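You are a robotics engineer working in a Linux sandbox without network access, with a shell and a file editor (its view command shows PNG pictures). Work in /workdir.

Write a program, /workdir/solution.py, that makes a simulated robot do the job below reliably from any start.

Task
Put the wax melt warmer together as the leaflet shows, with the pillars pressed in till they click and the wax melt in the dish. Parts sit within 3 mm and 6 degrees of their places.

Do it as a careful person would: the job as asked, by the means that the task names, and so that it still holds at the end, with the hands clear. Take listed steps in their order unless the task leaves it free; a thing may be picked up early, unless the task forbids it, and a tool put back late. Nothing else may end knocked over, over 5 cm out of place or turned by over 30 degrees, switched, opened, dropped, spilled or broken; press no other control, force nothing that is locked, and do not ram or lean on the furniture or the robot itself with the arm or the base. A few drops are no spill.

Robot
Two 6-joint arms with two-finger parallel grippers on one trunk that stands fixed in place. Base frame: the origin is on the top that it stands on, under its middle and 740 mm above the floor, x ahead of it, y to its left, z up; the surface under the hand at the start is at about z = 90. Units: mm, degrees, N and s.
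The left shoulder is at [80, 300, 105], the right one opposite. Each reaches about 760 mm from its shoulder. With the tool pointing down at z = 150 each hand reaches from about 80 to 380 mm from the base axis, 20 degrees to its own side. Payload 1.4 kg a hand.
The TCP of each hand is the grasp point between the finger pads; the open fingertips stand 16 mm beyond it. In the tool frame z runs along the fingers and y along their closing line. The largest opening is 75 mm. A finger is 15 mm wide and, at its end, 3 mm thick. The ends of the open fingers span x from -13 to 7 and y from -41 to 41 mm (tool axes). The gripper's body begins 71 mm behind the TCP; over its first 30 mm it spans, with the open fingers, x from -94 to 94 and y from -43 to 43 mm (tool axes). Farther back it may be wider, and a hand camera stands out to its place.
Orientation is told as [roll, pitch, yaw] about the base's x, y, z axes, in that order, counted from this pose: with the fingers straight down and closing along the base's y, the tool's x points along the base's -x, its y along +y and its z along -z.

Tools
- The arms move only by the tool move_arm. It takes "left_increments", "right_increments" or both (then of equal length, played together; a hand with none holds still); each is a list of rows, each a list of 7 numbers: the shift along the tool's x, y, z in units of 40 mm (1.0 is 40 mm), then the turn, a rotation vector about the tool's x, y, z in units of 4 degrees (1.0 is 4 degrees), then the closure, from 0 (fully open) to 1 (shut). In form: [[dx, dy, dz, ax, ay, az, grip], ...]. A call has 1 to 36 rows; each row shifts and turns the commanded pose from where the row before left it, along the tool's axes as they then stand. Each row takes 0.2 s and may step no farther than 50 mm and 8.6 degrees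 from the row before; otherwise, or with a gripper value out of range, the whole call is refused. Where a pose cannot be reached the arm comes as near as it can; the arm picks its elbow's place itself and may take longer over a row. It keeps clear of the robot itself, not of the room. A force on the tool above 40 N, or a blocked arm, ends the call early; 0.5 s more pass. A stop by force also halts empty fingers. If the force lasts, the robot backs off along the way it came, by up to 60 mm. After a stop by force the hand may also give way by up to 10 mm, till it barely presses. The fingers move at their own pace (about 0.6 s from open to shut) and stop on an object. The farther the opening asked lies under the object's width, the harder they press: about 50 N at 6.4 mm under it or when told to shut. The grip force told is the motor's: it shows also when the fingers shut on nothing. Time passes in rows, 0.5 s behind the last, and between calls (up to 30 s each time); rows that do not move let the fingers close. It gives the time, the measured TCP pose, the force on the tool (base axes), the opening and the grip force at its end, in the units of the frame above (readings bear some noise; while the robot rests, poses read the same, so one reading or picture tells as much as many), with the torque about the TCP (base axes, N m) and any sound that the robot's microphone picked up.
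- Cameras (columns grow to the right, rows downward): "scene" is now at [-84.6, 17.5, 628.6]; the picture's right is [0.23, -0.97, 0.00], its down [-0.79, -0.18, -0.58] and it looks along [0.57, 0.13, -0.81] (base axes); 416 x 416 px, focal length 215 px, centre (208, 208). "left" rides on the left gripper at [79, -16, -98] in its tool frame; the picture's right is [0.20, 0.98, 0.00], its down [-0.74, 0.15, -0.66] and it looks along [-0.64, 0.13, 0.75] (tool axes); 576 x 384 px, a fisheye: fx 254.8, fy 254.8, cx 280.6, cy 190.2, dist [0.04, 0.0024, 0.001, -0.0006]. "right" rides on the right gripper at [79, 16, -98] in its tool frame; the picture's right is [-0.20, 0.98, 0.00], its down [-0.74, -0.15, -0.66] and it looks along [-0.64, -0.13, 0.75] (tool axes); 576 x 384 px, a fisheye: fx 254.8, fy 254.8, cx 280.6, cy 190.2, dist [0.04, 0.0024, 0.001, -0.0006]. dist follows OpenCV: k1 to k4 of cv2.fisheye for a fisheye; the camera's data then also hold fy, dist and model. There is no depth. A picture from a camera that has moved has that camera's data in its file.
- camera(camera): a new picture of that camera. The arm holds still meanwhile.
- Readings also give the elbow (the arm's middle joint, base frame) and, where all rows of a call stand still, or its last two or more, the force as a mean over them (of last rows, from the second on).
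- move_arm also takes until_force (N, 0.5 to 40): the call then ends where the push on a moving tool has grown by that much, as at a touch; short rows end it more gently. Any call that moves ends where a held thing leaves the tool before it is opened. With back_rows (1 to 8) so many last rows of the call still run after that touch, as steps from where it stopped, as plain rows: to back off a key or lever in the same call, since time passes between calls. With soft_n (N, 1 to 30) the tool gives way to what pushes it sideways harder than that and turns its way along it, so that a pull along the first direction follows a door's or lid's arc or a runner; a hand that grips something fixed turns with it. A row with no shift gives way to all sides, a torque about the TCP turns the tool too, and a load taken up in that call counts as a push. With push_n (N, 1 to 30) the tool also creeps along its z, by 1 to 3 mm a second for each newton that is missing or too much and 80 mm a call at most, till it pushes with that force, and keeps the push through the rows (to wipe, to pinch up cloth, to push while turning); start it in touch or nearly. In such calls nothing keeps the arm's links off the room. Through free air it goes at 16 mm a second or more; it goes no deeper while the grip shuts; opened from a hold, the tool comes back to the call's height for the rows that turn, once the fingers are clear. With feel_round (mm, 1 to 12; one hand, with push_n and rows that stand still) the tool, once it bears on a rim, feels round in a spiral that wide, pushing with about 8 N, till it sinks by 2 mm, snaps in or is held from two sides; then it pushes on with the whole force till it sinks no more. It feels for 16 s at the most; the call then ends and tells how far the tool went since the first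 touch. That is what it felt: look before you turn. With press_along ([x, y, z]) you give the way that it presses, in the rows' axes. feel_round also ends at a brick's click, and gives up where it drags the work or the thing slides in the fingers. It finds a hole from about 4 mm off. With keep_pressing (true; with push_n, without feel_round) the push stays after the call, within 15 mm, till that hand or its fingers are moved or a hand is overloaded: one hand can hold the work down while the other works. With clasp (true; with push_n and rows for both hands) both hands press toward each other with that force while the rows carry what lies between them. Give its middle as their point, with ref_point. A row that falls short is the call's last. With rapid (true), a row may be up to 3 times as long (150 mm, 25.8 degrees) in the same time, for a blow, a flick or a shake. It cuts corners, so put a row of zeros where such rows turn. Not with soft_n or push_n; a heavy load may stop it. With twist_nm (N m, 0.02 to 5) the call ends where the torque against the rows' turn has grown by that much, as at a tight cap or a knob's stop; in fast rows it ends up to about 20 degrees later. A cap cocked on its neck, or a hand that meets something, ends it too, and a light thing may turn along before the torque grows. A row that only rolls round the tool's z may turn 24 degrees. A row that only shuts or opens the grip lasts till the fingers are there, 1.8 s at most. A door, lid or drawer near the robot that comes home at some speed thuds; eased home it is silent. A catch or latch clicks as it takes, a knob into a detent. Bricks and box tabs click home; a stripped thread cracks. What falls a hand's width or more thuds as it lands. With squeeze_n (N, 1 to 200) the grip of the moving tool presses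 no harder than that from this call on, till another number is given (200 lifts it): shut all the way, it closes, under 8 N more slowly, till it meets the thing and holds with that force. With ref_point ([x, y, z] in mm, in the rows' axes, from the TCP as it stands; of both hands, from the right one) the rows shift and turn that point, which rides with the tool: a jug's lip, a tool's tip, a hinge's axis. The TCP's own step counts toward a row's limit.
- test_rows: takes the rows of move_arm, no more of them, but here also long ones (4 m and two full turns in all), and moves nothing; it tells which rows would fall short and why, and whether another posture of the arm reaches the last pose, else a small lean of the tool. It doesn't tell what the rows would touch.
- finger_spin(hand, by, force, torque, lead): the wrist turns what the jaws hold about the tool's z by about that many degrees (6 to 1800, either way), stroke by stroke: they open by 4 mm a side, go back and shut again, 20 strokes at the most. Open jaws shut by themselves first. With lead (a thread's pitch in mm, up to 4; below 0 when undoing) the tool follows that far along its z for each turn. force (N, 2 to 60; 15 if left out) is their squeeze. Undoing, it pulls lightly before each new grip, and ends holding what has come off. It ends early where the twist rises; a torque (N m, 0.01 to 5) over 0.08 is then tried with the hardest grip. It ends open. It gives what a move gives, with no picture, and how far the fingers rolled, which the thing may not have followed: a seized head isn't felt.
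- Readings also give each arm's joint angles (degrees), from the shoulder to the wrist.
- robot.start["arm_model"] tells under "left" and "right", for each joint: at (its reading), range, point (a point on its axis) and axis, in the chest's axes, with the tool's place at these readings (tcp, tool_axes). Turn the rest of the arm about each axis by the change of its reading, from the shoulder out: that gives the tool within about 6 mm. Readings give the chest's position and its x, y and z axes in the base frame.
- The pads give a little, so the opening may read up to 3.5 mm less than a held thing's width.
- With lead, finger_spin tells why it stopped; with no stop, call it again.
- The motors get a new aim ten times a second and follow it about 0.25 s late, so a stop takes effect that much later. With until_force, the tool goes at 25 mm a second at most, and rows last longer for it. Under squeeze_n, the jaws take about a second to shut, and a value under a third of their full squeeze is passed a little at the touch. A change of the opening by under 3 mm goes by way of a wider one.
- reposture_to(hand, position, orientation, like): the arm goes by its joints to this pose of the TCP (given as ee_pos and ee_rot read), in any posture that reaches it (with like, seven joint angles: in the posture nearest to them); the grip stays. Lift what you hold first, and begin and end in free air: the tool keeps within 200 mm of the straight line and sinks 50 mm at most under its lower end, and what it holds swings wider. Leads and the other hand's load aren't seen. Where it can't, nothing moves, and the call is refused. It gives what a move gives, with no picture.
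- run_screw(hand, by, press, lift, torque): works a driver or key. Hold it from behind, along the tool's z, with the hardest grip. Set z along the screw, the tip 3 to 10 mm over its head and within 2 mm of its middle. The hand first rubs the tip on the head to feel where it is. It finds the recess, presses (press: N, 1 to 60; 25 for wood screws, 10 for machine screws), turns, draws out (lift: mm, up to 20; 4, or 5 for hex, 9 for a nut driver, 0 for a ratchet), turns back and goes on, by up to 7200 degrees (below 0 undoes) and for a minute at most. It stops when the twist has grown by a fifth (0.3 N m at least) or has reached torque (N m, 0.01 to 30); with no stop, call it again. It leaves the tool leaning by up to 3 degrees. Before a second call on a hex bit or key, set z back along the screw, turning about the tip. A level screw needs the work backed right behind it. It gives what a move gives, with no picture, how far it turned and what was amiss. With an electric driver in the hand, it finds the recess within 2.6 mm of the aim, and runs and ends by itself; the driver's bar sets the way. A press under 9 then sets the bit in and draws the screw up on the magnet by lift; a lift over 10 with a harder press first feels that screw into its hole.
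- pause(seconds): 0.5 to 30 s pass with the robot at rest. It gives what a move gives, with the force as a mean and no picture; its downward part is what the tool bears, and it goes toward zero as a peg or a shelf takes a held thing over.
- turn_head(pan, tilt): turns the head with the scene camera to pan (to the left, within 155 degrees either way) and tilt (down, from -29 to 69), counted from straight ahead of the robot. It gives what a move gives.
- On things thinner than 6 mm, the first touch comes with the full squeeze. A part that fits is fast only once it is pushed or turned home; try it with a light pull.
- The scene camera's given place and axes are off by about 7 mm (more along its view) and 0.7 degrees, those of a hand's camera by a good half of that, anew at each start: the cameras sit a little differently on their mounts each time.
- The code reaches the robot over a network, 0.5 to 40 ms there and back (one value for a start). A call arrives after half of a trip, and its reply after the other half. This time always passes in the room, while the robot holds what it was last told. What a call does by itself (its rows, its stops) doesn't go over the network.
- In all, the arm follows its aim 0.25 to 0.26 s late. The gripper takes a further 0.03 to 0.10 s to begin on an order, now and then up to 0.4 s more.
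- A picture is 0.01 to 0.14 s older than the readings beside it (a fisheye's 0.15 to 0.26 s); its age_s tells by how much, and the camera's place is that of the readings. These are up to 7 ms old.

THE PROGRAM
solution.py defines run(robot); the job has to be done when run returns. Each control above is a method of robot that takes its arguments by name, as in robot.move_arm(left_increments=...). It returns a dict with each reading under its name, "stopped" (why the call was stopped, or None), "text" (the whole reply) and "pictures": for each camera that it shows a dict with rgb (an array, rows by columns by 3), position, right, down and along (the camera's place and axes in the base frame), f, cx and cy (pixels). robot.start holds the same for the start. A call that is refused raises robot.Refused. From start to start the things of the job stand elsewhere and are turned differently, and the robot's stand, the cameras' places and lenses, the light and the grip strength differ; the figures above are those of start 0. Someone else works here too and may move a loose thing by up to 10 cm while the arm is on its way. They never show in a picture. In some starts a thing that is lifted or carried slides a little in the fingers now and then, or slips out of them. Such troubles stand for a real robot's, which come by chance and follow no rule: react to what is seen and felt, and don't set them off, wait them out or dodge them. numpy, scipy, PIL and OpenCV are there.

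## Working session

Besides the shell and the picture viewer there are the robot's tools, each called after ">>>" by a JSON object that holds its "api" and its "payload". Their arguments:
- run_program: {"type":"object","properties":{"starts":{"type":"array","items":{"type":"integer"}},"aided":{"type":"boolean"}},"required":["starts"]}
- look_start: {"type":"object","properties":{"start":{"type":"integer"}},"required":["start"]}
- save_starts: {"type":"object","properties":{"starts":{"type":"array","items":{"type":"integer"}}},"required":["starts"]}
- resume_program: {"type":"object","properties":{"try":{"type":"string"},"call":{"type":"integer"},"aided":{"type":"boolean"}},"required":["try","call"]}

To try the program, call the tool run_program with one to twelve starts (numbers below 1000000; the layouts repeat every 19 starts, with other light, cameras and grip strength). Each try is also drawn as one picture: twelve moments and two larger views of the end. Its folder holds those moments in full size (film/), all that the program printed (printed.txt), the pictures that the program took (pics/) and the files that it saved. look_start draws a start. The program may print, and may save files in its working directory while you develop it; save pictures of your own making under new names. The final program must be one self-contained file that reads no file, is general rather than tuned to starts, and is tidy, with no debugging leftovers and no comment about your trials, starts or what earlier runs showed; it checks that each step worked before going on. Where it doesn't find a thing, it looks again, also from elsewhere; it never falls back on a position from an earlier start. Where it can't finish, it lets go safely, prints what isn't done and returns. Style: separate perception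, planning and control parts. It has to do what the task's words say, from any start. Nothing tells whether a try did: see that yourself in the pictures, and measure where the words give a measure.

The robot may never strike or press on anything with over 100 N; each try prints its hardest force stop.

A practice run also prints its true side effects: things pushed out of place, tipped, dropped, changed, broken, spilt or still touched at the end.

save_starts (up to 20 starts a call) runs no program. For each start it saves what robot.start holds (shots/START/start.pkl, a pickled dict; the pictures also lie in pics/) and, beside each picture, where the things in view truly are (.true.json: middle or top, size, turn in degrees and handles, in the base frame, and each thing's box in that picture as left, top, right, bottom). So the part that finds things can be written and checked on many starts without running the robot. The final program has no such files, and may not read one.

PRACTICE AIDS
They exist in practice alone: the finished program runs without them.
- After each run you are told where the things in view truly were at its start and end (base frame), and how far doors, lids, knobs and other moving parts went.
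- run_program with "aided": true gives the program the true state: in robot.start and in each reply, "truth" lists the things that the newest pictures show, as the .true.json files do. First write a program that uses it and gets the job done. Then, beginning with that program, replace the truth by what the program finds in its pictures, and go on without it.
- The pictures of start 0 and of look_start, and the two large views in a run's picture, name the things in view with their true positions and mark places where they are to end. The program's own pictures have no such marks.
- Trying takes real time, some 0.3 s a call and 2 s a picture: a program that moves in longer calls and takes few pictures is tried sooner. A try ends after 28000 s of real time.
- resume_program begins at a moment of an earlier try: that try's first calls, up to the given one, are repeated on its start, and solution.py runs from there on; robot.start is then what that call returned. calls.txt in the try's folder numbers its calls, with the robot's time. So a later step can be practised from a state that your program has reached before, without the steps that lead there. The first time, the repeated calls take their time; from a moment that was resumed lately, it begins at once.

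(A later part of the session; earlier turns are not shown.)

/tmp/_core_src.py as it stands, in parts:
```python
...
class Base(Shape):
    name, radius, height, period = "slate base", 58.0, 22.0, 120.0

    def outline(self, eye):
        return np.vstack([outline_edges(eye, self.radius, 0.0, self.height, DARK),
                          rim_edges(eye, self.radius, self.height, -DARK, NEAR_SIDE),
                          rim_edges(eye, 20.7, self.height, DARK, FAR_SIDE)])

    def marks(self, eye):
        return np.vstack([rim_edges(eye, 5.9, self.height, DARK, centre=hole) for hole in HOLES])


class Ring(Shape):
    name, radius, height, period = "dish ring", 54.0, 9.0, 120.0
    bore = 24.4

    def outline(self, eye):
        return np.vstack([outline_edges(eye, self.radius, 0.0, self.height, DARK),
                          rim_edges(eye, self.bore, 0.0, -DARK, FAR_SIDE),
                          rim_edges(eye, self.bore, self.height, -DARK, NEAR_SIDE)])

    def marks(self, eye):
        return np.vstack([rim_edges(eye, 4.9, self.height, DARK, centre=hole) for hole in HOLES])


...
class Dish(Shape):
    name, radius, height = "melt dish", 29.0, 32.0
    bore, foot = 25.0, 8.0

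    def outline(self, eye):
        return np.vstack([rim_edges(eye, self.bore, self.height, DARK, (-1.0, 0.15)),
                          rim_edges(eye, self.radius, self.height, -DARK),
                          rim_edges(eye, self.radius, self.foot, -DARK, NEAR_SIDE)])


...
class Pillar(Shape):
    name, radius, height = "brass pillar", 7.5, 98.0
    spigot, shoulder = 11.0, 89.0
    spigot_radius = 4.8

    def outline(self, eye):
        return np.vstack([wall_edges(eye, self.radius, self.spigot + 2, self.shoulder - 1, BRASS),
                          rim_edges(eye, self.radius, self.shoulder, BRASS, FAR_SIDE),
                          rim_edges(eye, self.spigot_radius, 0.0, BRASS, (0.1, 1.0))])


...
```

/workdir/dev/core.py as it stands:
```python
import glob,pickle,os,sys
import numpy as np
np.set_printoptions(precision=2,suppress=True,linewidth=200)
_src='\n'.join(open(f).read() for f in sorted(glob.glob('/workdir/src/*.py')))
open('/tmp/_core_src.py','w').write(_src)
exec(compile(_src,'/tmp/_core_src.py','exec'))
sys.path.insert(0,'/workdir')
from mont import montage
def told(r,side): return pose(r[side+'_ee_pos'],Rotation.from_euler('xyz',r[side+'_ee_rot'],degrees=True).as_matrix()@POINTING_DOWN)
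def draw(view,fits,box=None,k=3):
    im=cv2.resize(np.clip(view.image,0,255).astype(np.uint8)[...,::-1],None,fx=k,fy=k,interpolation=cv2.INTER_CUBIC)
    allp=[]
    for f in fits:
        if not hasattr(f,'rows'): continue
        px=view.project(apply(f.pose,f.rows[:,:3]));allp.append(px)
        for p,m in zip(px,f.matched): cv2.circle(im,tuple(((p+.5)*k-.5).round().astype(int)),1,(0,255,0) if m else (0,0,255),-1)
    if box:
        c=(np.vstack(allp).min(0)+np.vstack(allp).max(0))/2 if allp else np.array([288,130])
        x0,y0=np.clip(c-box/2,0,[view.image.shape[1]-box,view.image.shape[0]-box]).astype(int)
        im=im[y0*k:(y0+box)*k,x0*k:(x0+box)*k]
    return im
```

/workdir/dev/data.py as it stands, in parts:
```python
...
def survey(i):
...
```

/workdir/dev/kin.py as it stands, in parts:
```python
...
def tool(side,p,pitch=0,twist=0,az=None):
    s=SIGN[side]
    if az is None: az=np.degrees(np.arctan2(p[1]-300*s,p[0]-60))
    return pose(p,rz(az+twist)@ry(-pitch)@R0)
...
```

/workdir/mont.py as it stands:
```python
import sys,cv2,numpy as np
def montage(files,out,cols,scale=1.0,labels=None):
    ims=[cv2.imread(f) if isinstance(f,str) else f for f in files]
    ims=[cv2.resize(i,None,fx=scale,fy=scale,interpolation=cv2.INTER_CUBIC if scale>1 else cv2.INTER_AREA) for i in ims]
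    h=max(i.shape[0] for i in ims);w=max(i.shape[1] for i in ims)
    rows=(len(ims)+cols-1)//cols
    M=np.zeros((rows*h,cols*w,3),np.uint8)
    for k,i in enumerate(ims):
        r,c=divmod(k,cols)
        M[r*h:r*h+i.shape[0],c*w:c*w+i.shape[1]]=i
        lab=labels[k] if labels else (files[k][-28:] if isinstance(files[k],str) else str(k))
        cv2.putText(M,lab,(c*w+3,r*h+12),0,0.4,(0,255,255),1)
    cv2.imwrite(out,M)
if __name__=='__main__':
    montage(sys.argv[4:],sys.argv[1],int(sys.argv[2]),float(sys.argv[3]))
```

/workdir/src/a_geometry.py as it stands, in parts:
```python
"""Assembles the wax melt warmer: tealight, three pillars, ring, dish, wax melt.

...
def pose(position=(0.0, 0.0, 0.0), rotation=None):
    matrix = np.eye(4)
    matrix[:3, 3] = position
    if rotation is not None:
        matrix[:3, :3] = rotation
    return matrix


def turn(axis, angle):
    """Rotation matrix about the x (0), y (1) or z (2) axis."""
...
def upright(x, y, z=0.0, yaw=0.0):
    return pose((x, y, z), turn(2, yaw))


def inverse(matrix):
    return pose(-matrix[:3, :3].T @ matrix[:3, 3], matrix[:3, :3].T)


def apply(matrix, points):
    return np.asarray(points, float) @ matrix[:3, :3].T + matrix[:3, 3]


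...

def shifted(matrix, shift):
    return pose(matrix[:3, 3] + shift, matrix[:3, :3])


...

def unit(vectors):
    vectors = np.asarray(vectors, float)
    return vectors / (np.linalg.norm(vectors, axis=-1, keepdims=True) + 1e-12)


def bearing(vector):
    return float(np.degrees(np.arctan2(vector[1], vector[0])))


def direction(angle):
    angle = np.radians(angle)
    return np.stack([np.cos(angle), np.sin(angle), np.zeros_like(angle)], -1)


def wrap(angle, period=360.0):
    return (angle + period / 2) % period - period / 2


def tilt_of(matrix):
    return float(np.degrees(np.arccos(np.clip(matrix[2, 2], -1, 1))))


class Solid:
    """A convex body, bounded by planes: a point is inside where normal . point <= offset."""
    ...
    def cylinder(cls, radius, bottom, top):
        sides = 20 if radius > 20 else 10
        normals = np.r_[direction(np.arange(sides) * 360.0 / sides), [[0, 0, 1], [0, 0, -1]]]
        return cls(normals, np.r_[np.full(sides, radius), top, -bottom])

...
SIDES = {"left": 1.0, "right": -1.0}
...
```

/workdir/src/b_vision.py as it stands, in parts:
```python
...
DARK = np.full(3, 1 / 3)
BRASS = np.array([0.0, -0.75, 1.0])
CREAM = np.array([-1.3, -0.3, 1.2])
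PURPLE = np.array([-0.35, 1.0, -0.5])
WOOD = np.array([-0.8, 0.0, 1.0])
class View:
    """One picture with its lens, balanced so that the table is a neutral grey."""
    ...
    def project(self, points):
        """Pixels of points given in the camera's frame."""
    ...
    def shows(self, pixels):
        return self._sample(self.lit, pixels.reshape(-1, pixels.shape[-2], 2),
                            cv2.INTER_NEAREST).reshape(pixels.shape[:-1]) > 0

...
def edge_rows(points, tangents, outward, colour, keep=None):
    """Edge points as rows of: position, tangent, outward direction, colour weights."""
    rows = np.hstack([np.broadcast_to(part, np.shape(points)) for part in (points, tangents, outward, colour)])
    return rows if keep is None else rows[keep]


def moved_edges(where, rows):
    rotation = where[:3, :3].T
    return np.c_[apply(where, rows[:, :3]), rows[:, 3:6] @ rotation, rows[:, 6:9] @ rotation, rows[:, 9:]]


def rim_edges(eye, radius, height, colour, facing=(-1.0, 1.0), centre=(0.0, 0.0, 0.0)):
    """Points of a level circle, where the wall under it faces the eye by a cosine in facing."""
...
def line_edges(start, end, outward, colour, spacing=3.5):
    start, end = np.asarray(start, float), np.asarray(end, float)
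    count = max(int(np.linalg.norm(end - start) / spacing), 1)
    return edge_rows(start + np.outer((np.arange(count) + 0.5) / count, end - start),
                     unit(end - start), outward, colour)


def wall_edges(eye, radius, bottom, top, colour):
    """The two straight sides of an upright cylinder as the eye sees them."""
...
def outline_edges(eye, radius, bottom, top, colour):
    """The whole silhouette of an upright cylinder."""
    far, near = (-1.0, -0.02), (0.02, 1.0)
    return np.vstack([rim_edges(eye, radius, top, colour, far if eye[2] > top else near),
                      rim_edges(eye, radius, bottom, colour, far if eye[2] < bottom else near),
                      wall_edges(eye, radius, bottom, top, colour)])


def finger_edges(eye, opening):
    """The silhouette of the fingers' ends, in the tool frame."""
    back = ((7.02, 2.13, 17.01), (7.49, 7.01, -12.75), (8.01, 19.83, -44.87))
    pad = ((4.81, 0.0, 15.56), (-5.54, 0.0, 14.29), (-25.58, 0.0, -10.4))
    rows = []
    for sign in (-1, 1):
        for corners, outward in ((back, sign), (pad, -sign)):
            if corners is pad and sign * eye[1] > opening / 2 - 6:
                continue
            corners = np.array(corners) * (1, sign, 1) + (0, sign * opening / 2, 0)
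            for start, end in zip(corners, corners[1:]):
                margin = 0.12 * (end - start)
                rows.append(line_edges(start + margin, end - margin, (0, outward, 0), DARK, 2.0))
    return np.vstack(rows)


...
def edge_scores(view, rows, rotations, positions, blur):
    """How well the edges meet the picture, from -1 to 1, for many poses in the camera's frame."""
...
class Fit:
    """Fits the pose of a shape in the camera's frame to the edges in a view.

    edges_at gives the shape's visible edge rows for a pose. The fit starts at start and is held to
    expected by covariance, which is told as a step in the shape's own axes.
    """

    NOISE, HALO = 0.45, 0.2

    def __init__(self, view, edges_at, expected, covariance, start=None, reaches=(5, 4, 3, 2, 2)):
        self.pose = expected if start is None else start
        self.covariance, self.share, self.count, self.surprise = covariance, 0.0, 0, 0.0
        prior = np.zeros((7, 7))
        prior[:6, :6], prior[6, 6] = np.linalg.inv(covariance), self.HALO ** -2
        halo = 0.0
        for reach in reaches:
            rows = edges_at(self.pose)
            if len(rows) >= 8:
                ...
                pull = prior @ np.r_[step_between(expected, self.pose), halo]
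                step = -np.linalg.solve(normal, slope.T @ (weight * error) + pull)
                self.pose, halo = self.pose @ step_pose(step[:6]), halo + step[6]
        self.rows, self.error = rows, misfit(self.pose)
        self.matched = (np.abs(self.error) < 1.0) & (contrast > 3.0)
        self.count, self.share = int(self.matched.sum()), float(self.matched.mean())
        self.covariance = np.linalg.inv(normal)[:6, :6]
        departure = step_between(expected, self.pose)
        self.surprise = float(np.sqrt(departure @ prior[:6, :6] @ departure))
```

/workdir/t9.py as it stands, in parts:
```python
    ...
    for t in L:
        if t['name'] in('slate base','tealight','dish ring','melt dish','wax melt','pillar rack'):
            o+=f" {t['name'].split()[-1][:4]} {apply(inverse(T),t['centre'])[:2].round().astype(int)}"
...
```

View /workdir/v/a.png

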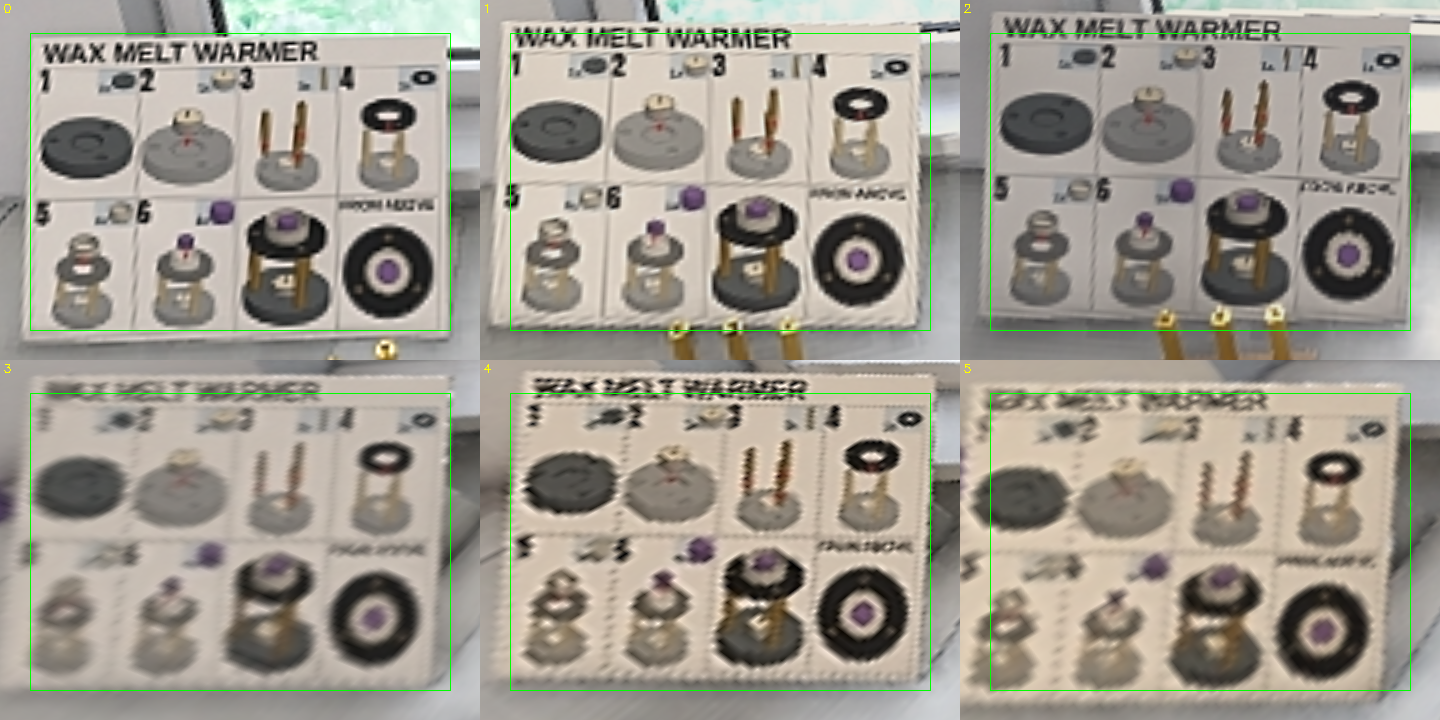

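```bash
cd /workdir && python3 - <<'EOF'
import re
p='src/a_geometry.py';s=open(p).read()
s=s.replace('''def shifted(matrix, shift):''','''def adjoint(matrix):
    """Carries small steps from a pose's own axes into the frame that the pose is given in."""
    carry = np.zeros((6, 6))
    carry[:3, :3] = carry[3:, 3:] = matrix[:3, :3]
    carry[:3, 3:] = np.radians(np.cross(matrix[:3, 3], matrix[:3, :3].T).T)
    return carry


def shifted(matrix, shift):''')
s=s.replace('''def unit(vectors):''','''def backed(tool, distance):
    return shifted(tool, -distance * tool[:3, 2])


def unit(vectors):''')
s=s.replace('''def tilt_of(matrix):''','''def square_grid(reach, spacing):
    line = np.arange(-int(reach / spacing), int(reach / spacing) + 1) * spacing
    return np.stack(np.meshgrid(line, line, 0.0), -1).reshape(-1, 3)


def tilt_of(matrix):''')
open(p,'w').write(s)

p='src/b_vision.py';s=open(p).read()
s=s.replace("CREAM = np.array([-1.3, -0.3, 1.2])","CREAM = np.array([-1.0, -0.4, 0.4])")
s=s.replace('''def finger_edges(eye, opening):''','''def box_edges(eye, low, high, colour):
    """The silhouette of a box."""
    bounds, axes, rows = np.array([low, high], float), np.eye(3), []
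    for axis, first, second in itertools.product(range(3), (0, 1), (0, 1)):
        faces = (((axis + 1) % 3, first), ((axis + 2) % 3, second))
        if sum((eye[k] - bounds[end, k]) * (end - 0.5) > 0 for k, end in faces) == 1:
            corner = sum(axes[k] * bounds[end, k] for k, end in faces)
            outward = unit(sum(axes[k] * (end - 0.5) for k, end in faces))
            rows.append(line_edges(corner + axes[axis] * (low[axis] + 3), corner + axes[axis] * (high[axis] - 3),
                                   outward, colour, 5.0))
    return np.vstack(rows)


def finger_edges(eye, opening):''')
s=s.replace('''        self.surprise = float(np.sqrt(departure @ prior[:6, :6] @ departure))''','''        self.surprise = float(np.sqrt(departure @ prior[:6, :6] @ departure))
        # What the picture says without the expectation: a step from the fitted pose, and its covariance.
        self.own_covariance = np.linalg.inv(np.linalg.inv(self.covariance) - prior[:6, :6] + self.VAGUE)
        self.own_step = self.own_covariance @ prior[:6, :6] @ departure''')
s=s.replace('''    NOISE, HALO = 0.45, 0.2
''','''    NOISE, HALO = 0.45, 0.2
    VAGUE = np.diag(np.array([50.0, 50.0, 50.0, 20.0, 20.0, 20.0]) ** -2)
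''')
open(p,'w').write(s)
EOF
cat > src/c_shapes.py <<'EOF'


# ======================================================================================
# Perception: the shapes of the things. Each frame has its origin under the thing's middle.
# ======================================================================================

HOLE_CIRCLE = 43.4
HOLES = direction(np.array([90.0, 210.0, 330.0])) * HOLE_CIRCLE
FAR_SIDE, NEAR_SIDE = (-1.0, -0.02), (0.25, 1.0)


class Shape:
    """What a kind of thing looks like.

    period is the yaw after which it looks the same, or None if it is round. A search tries places that
    lie spacing apart, at each of turns, and where the top has the tint, if one is given.
    """

    name, radius, height, period = "", 0.0, 0.0, None
    spacing, turns, tint = 3.0, (0.0,), None

    def solid(self):
        return Solid.cylinder(self.radius, 0.0, self.height)

    def outline(self, eye):
        """The edges by which it is searched for."""
        raise NotImplementedError

    def marks(self, eye):
        """The edges that tell its yaw."""
        return np.zeros((0, 12))

    def edges(self, eye):
        return np.vstack([self.outline(eye), self.marks(eye)])


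class Base(Shape):
    name, radius, height, period, spacing = "slate base", 58.0, 22.0, 120.0, 4.0

    def outline(self, eye):
        return np.vstack([outline_edges(eye, self.radius, 0.0, self.height, DARK),
                          rim_edges(eye, self.radius, self.height, -DARK, NEAR_SIDE),
                          rim_edges(eye, 20.7, self.height, DARK, FAR_SIDE)])

    def marks(self, eye):
        return np.vstack([rim_edges(eye, 5.9, self.height, DARK, centre=hole) for hole in HOLES])


class Ring(Shape):
    name, radius, height, period, spacing = "dish ring", 54.0, 9.0, 120.0, 4.0
    bore = 24.4

    def outline(self, eye):
        return np.vstack([outline_edges(eye, self.radius, 0.0, self.height, DARK),
                          rim_edges(eye, self.bore, 0.0, -DARK, FAR_SIDE),
                          rim_edges(eye, self.bore, self.height, -DARK, NEAR_SIDE)])

    def marks(self, eye):
        return np.vstack([rim_edges(eye, 4.9, self.height, DARK, centre=hole) for hole in HOLES])


class Tealight(Shape):
    name, radius, height = "tealight", 19.0, 16.0

    def outline(self, eye):
        return rim_edges(eye, 18.7, self.height, CREAM)


class Dish(Shape):
    name, radius, height, spacing = "melt dish", 29.0, 32.0, 2.0
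    bore, foot = 25.0, 8.0

    def outline(self, eye):
        return np.vstack([rim_edges(eye, self.bore, self.height, DARK, (-1.0, 0.15)),
                          rim_edges(eye, self.radius, self.height, -DARK)])


class Melt(Shape):
    name, radius, height, tint = "wax melt", 14.3, 19.0, PURPLE

    def outline(self, eye):
        return outline_edges(eye, self.radius, 0.0, self.height, PURPLE)


class Pillar(Shape):
    name, radius, height = "brass pillar", 7.5, 98.0
    spigot, shoulder = 11.0, 89.0
    spigot_radius = 4.8

    def outline(self, eye):
        return np.vstack([wall_edges(eye, self.radius, self.spigot + 2, self.shoulder - 1, BRASS),
                          rim_edges(eye, self.radius, self.shoulder, BRASS, FAR_SIDE),
                          rim_edges(eye, self.spigot_radius, 0.0, BRASS, (0.1, 1.0))])


class Rack(Shape):
    name, radius, height, period = "pillar rack", 74.0, 22.0, 180.0
    spacing, turns, tint = 6.0, np.arange(0.0, 180.0, 7.5), WOOD
    corners = ((-70.0, -25.0, 0.0), (70.0, 25.0, 22.0))
    slots = [pose((along, 0.0, 11.0)) for along in (-45.0, 0.0, 45.0)]

    def solid(self):
        return Solid.box(*self.corners)

    def outline(self, eye):
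        return box_edges(eye, *self.corners, WOOD)


class Leaflet(Shape):
    """A sheet that leans back toward +y. The origin lies under the middle of its last picture."""

    name, radius, height, period = "leaflet", 60.0, 60.0, 360.0
    spacing, turns, tint = 4.0, np.arange(10.0, 171.0, 3.0), PURPLE
    sheet = pose((-150.0, -30.4, 0.0), turn(0, 63.0))
    # The dark ovals of its print: across and up the sheet, and the two half widths.
    ovals = ((-151, 190, 46, 31), (-51, 182, 46, 31), (151, 221, 28, 18), (49, 100, 40, 23),
             (48, 42, 44, 28), (150, 67, 45, 45))

    def solid(self):
        behind = -self.sheet[:3, 2]
        box = Solid.box((-360.0, -31.0, 0.0), (60.0, 165.0, 266.0))
        return Solid(np.vstack([box.normals, -behind]), np.r_[box.offsets, -behind @ self.sheet[:3, 3]])

    def outline(self, eye):
        around = direction(np.arange(0.0, 360.0, 20.0))
        rows = [edge_rows(around * (wide, tall, 0) + (across, up, 0), np.cross((0, 0, 1), around / (wide, tall, 1)) * wide,
                          around, DARK) for across, up, wide, tall in self.ovals]
        return moved_edges(self.sheet, np.vstack(rows))


BASE, RING, TEALIGHT, DISH, MELT = Base(), Ring(), Tealight(), Dish(), Melt()
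PILLAR, RACK, LEAFLET = Pillar(), Rack(), Leaflet()


def search_table(view, shape, centres, keep=4):
    """The places among centres where a shape best fits the view, as scores and poses."""
    to_camera, eye = inverse(view.pose), view.pose[:3, 3]
    tops = apply(to_camera, centres + (0, 0, shape.height))
    pixels = view.project(tops)
    wanted = view.shows(pixels[:, None])[:, 0] if len(pixels) < 30000 else \
        np.concatenate([view.shows(part[None])[0] for part in np.array_split(pixels, len(pixels) // 15000)])
    centres, tops, pixels = centres[wanted], tops[wanted], pixels[wanted]
    if shape.tint is not None and len(centres):
        colours = np.vstack([view.colours(part[None])[0] for part in np.array_split(pixels, len(pixels) // 15000 + 1)])
        wanted = colours @ shape.tint < colours.mean(1) * (shape.tint.sum() - 0.12)
        centres, tops = centres[wanted], tops[wanted]
    if not len(centres):
        return []
    blur = float(np.clip(np.round(1.4 * shape.spacing * view.focal / np.percentile(np.linalg.norm(tops, axis=1), 30)) / 2, 0.7, 4))
    toward = eye - centres
    bearings = np.degrees(np.arctan2(toward[:, 1], toward[:, 0]))
    typical_eye = np.array([np.median(np.hypot(toward[:, 0], toward[:, 1])), 0.0, eye[2]])
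    facing = to_camera[:3, :3] @ Rotation.from_euler("z", bearings[:, None], degrees=True).as_matrix()
    scores = []
    for angle in shape.turns:
        rows = shape.outline(turn(2, -angle) @ typical_eye)
        rows = moved_edges(upright(0, 0, 0, angle), rows[::len(rows) // 45 + 1])
        scores.append(edge_scores(view, rows, facing, apply(to_camera, centres), blur))
    best, yaws = np.max(scores, 0), bearings + np.take(shape.turns, np.argmax(scores, 0))
    found = []
    while len(found) < keep and best.max() > 0.1:
        index = int(best.argmax())
        found.append((float(best[index]), upright(*centres[index], yaws[index])))
        best[np.linalg.norm(centres - centres[index], axis=1) < max(shape.radius, 25.0)] = 0.0
    return found
EOF
cat > t12.py <<'EOF'
import sys,time;sys.path.insert(0,'dev')
from core import *;from data import *
def region(sp):
    g=square_grid(700,sp)+(350,50,0)
    d=np.min([np.linalg.norm(g[:,:2]-shoulder(s)[:2],axis=1) for s in SIDES],0)
    return g[(d<680)&(d>70)&(g[:,0]>30)&(np.hypot(g[:,0],g[:,1])>70)&(g[:,1]>-450)&(g[:,1]<650)]
for i in map(int,sys.argv[1:]):
    L,T=survey(i);V=[]
    for e in L[3:]:
        if e['tag']=='survey2':continue
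        v=View(e['pic']);v.pose=v.told_pose;V.append(v)
    print('start',i)
    for S,name in ((BASE,0),(RING,0),(TEALIGHT,0),(DISH,0),(MELT,0),(RACK,0),(LEAFLET,'warmer leaflet')):
        t=[t for t in T if t['name']==(name or S.name)][0];c=np.array(t['centre'][:2])
        if S is LEAFLET: c=apply(upright(*c,0,t['yaw']),[150,-66,0])[:2]
        o='';t0=time.time()
        for v in V:
            F=search_table(v,S,region(S.spacing))
            good=[(s,p) for s,p in F if np.linalg.norm(p[:2,3]-c)<45];bad=[s for s,p in F if np.linalg.norm(p[:2,3]-c)>=45]
            o+=(f" | {good[0][0]:.2f} {np.linalg.norm(good[0][1][:2,3]-c):2.0f}"+(f" {wrap(bearing(good[0][1][:2,0])-t['yaw'],S.period):3.0f}" if len(S.turns)>1 else '    ') if good else " |  -         ")+f" ({max(bad+[0]):.2f})"
        print(f'  {S.name:11}',o,f'{time.time()-t0:.1f}s')
EOF
export OMP_NUM_THREADS=1; (python3 t12.py 0 6 13 > v/o1.txt 2>&1 & python3 t12.py 17 18 3 > v/o2.txt 2>&1; wait); cat v/o1.txt v/o2.txt
```

```text
start 0
  slate base   | 0.66  5     (0.38) |  -          (0.33) |  -          (0.54) |  -          (0.66) |  -          (0.41) | 0.53  1     (0.38) 2.7s
  dish ring    | 0.91  7     (0.38) |  -          (0.48) | 0.80 14     (0.38) | 0.62 34     (0.37) | 0.89  7     (0.34) | 0.90  9     (0.40) 3.0s
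  tealight     | 0.82  3     (0.85) | 0.51 13     (0.55) | 0.80 30     (0.82) | 0.86 36     (0.74) | 0.71  6     (0.86) | 0.76  4     (0.82) 4.5s
  melt dish    | 0.48  4     (0.35) |  -          (0.22) | 0.33 44     (0.32) |  -          (0.31) |  -          (0.21) |  -          (0.27) 12.2s
  wax melt     | 0.77  2     (0.34) | 0.48  9     (0.68) | 0.73 16     (0.69) | 0.75 34     (0.62) | 0.73  5     (0.00) | 0.76  5     (0.26) 0.2s
  pillar rack  | 0.63  2  -2 (0.44) | 0.59  9  -4 (0.45) | 0.58 39  -7 (0.39) | 0.62 44   1 (0.43) | 0.60  2  -3 (0.69) | 0.59  8   3 (0.64) 1.9s
  leaflet      | 0.81  7  -1 (0.21) | 0.43 14 -12 (0.15) |  -          (0.35) |  -          (0.45) |  -          (0.00) | 0.38 14   2 (0.15) 0.6s
start 6
  slate base   | 0.80  9     (0.43) |  -          (0.50) | 0.73 45     (0.44) |  -          (0.65) | 0.75 12     (0.43) | 0.79 21     (0.43) 2.3s
  dish ring    | 0.91 10     (0.59) |  -          (0.71) | 0.88 13     (0.73) | 0.82 20     (0.67) | 0.85 21     (0.43) | 0.87  8     (0.43) 3.0s
  tealight     | 0.87 12     (0.86) | 0.75  4     (0.65) | 0.85  4     (0.89) |  -          (0.87) |  -          (0.81) |  -          (0.77) 4.3s
  melt dish    | 0.28  9     (0.33) |  -          (0.24) | 0.65 26     (0.27) | 0.68 32     (0.23) | 0.30 17     (0.22) | 0.41  4     (0.23) 11.2s
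  wax melt     | 0.76 15     (0.73) | 0.74 11     (0.57) | 0.69  9     (0.63) | 0.23  3     (0.59) |  -          (0.72) |  -          (0.72) 0.2s
  pillar rack  | 0.62 14   1 (0.35) | 0.62  7   2 (0.58) | 0.63 14  -2 (0.46) | 0.61 13   1 (0.39) |  -          (0.64) | 0.64 34  -7 (0.48) 1.6s
  leaflet      | 0.87 12  -1 (0.25) | 0.44  9   7 (0.19) | 0.33 44  -9 (0.14) | 0.39 28  -7 (0.20) |  -          (0.00) |  -          (0.28) 1.0s
start 13
  slate base   | 0.67 19     (0.36) | 0.33 12     (0.38) | 0.37  8     (0.40) |  -          (0.41) | 0.44 28     (0.38) |  -          (0.38) 2.2s
  dish ring    | 0.89 19     (0.42) |  -          (0.49) |  -          (0.49) | 0.67 20     (0.43) |  -          (0.38) | 0.86  7     (0.36) 2.7s
  tealight     | 0.81 17     (0.84) |  -          (0.59) | 0.71 18     (0.55) | 0.76 13     (0.74) | 0.76 13     (0.51) | 0.76 17     (0.83) 4.2s
  melt dish    |  -          (0.26) |  -          (0.20) |  -          (0.25) |  -          (0.23) | 0.38 12     (0.23) | 0.38 18     (0.26) 10.3s
  wax melt     | 0.69 20     (0.32) | 0.70 18     (0.61) | 0.70  4     (0.61) | 0.67 30     (0.46) | 0.67 30     (0.26) | 0.65 41     (0.21) 0.2s
  pillar rack  | 0.62 20   6 (0.42) | 0.55 18   2 (0.36) | 0.61  6   2 (0.44) | 0.57 22   2 (0.49) | 0.61 27   0 (0.45) | 0.68 35  -1 (0.46) 1.5s
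  leaflet      | 0.80 14  -0 (0.17) | 0.49 30  -1 (0.17) | 0.59 22   2 (0.16) | 0.65 12   3 (0.13) |  -          (0.10) | 0.13 42  94 (0.13) 0.8s
start 17
  slate base   | 0.68  3     (0.58) |  -          (0.60) | 0.42 32     (0.62) | 0.61 25     (0.59) |  -          (0.37) | 0.37 18     (0.41) 2.7s
  dish ring    | 0.85  3     (0.68) |  -          (0.62) | 0.88 29     (0.61) | 0.88 13     (0.65) | 0.73 32     (0.34) | 0.58  9     (0.43) 3.0s
  tealight     | 0.86  7     (0.82) |  -          (0.65) |  -          (0.88) | 0.85 17     (0.86) |  -          (0.83) | 0.83 27     (0.66) 4.2s
  melt dish    |  -          (0.35) |  -          (0.25) | 0.25 29     (0.30) |  -          (0.28) | 0.66  9     (0.26) | 0.38 19     (0.40) 11.4s
  wax melt     | 0.76  9     (0.69) |  -          (0.60) | 0.70 16     (0.62) | 0.71 13     (0.66) | 0.69 42     (0.47) |  -          (0.55) 0.3s
  pillar rack  | 0.59  6  -3 (0.32) | 0.62 25   0 (0.38) | 0.58 11  -0 (0.35) | 0.56 11  -0 (0.37) | 0.52 33 -27 (0.59) | 0.53 33   1 (0.58) 1.3s
  leaflet      | 0.73 23   1 (0.23) | 0.45 39   4 (0.18) |  -          (0.21) | 0.39 12   7 (0.17) |  -          (0.36) | 0.41 41  -4 (0.24) 2.0s
start 18
  slate base   | 0.78  7     (0.35) | 0.71  2     (0.37) | 0.69  4     (0.36) | 0.73 10     (0.35) | 0.69 27     (0.34) | 0.64 41     (0.37) 2.3s
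  dish ring    | 0.92  9     (0.44) |  -          (0.49) |  -          (0.46) | 0.40  6     (0.43) |  -          (0.45) | 0.67 37     (0.43) 2.8s
  tealight     | 0.67 10     (0.88) | 0.90  1     (0.56) |  -          (0.64) |  -          (0.67) |  -          (0.59) |  -          (0.87) 4.1s
  melt dish    | 0.30 11     (0.28) |  -          (0.23) | 0.34  5     (0.28) | 0.32  5     (0.27) | 0.35  5     (0.23) |  -          (0.26) 10.5s
  wax melt     | 0.77 13     (0.12) | 0.76  1     (0.65) | 0.76  6     (0.60) |  -          (0.28) |  -          (0.00) |  -          (0.19) 0.2s
  pillar rack  | 0.72  9   5 (0.50) | 0.51 29 -38 (0.39) | 0.42 31   0 (0.45) | 0.61 22   0 (0.50) |  -          (0.66) |  -          (0.69) 1.4s
Traceback (most recent call last):
  File "/workdir/t12.py", line 14, in <module>
    t=[t for t in T if t['name']==(name or S.name)][0];c=np.array(t['centre'][:2])
      ~~~~~~~~~~~~~~~~~~~~~~~~~~~~~~~~~~~~~~~~~~~~~^^^
IndexError: list index out of range
```

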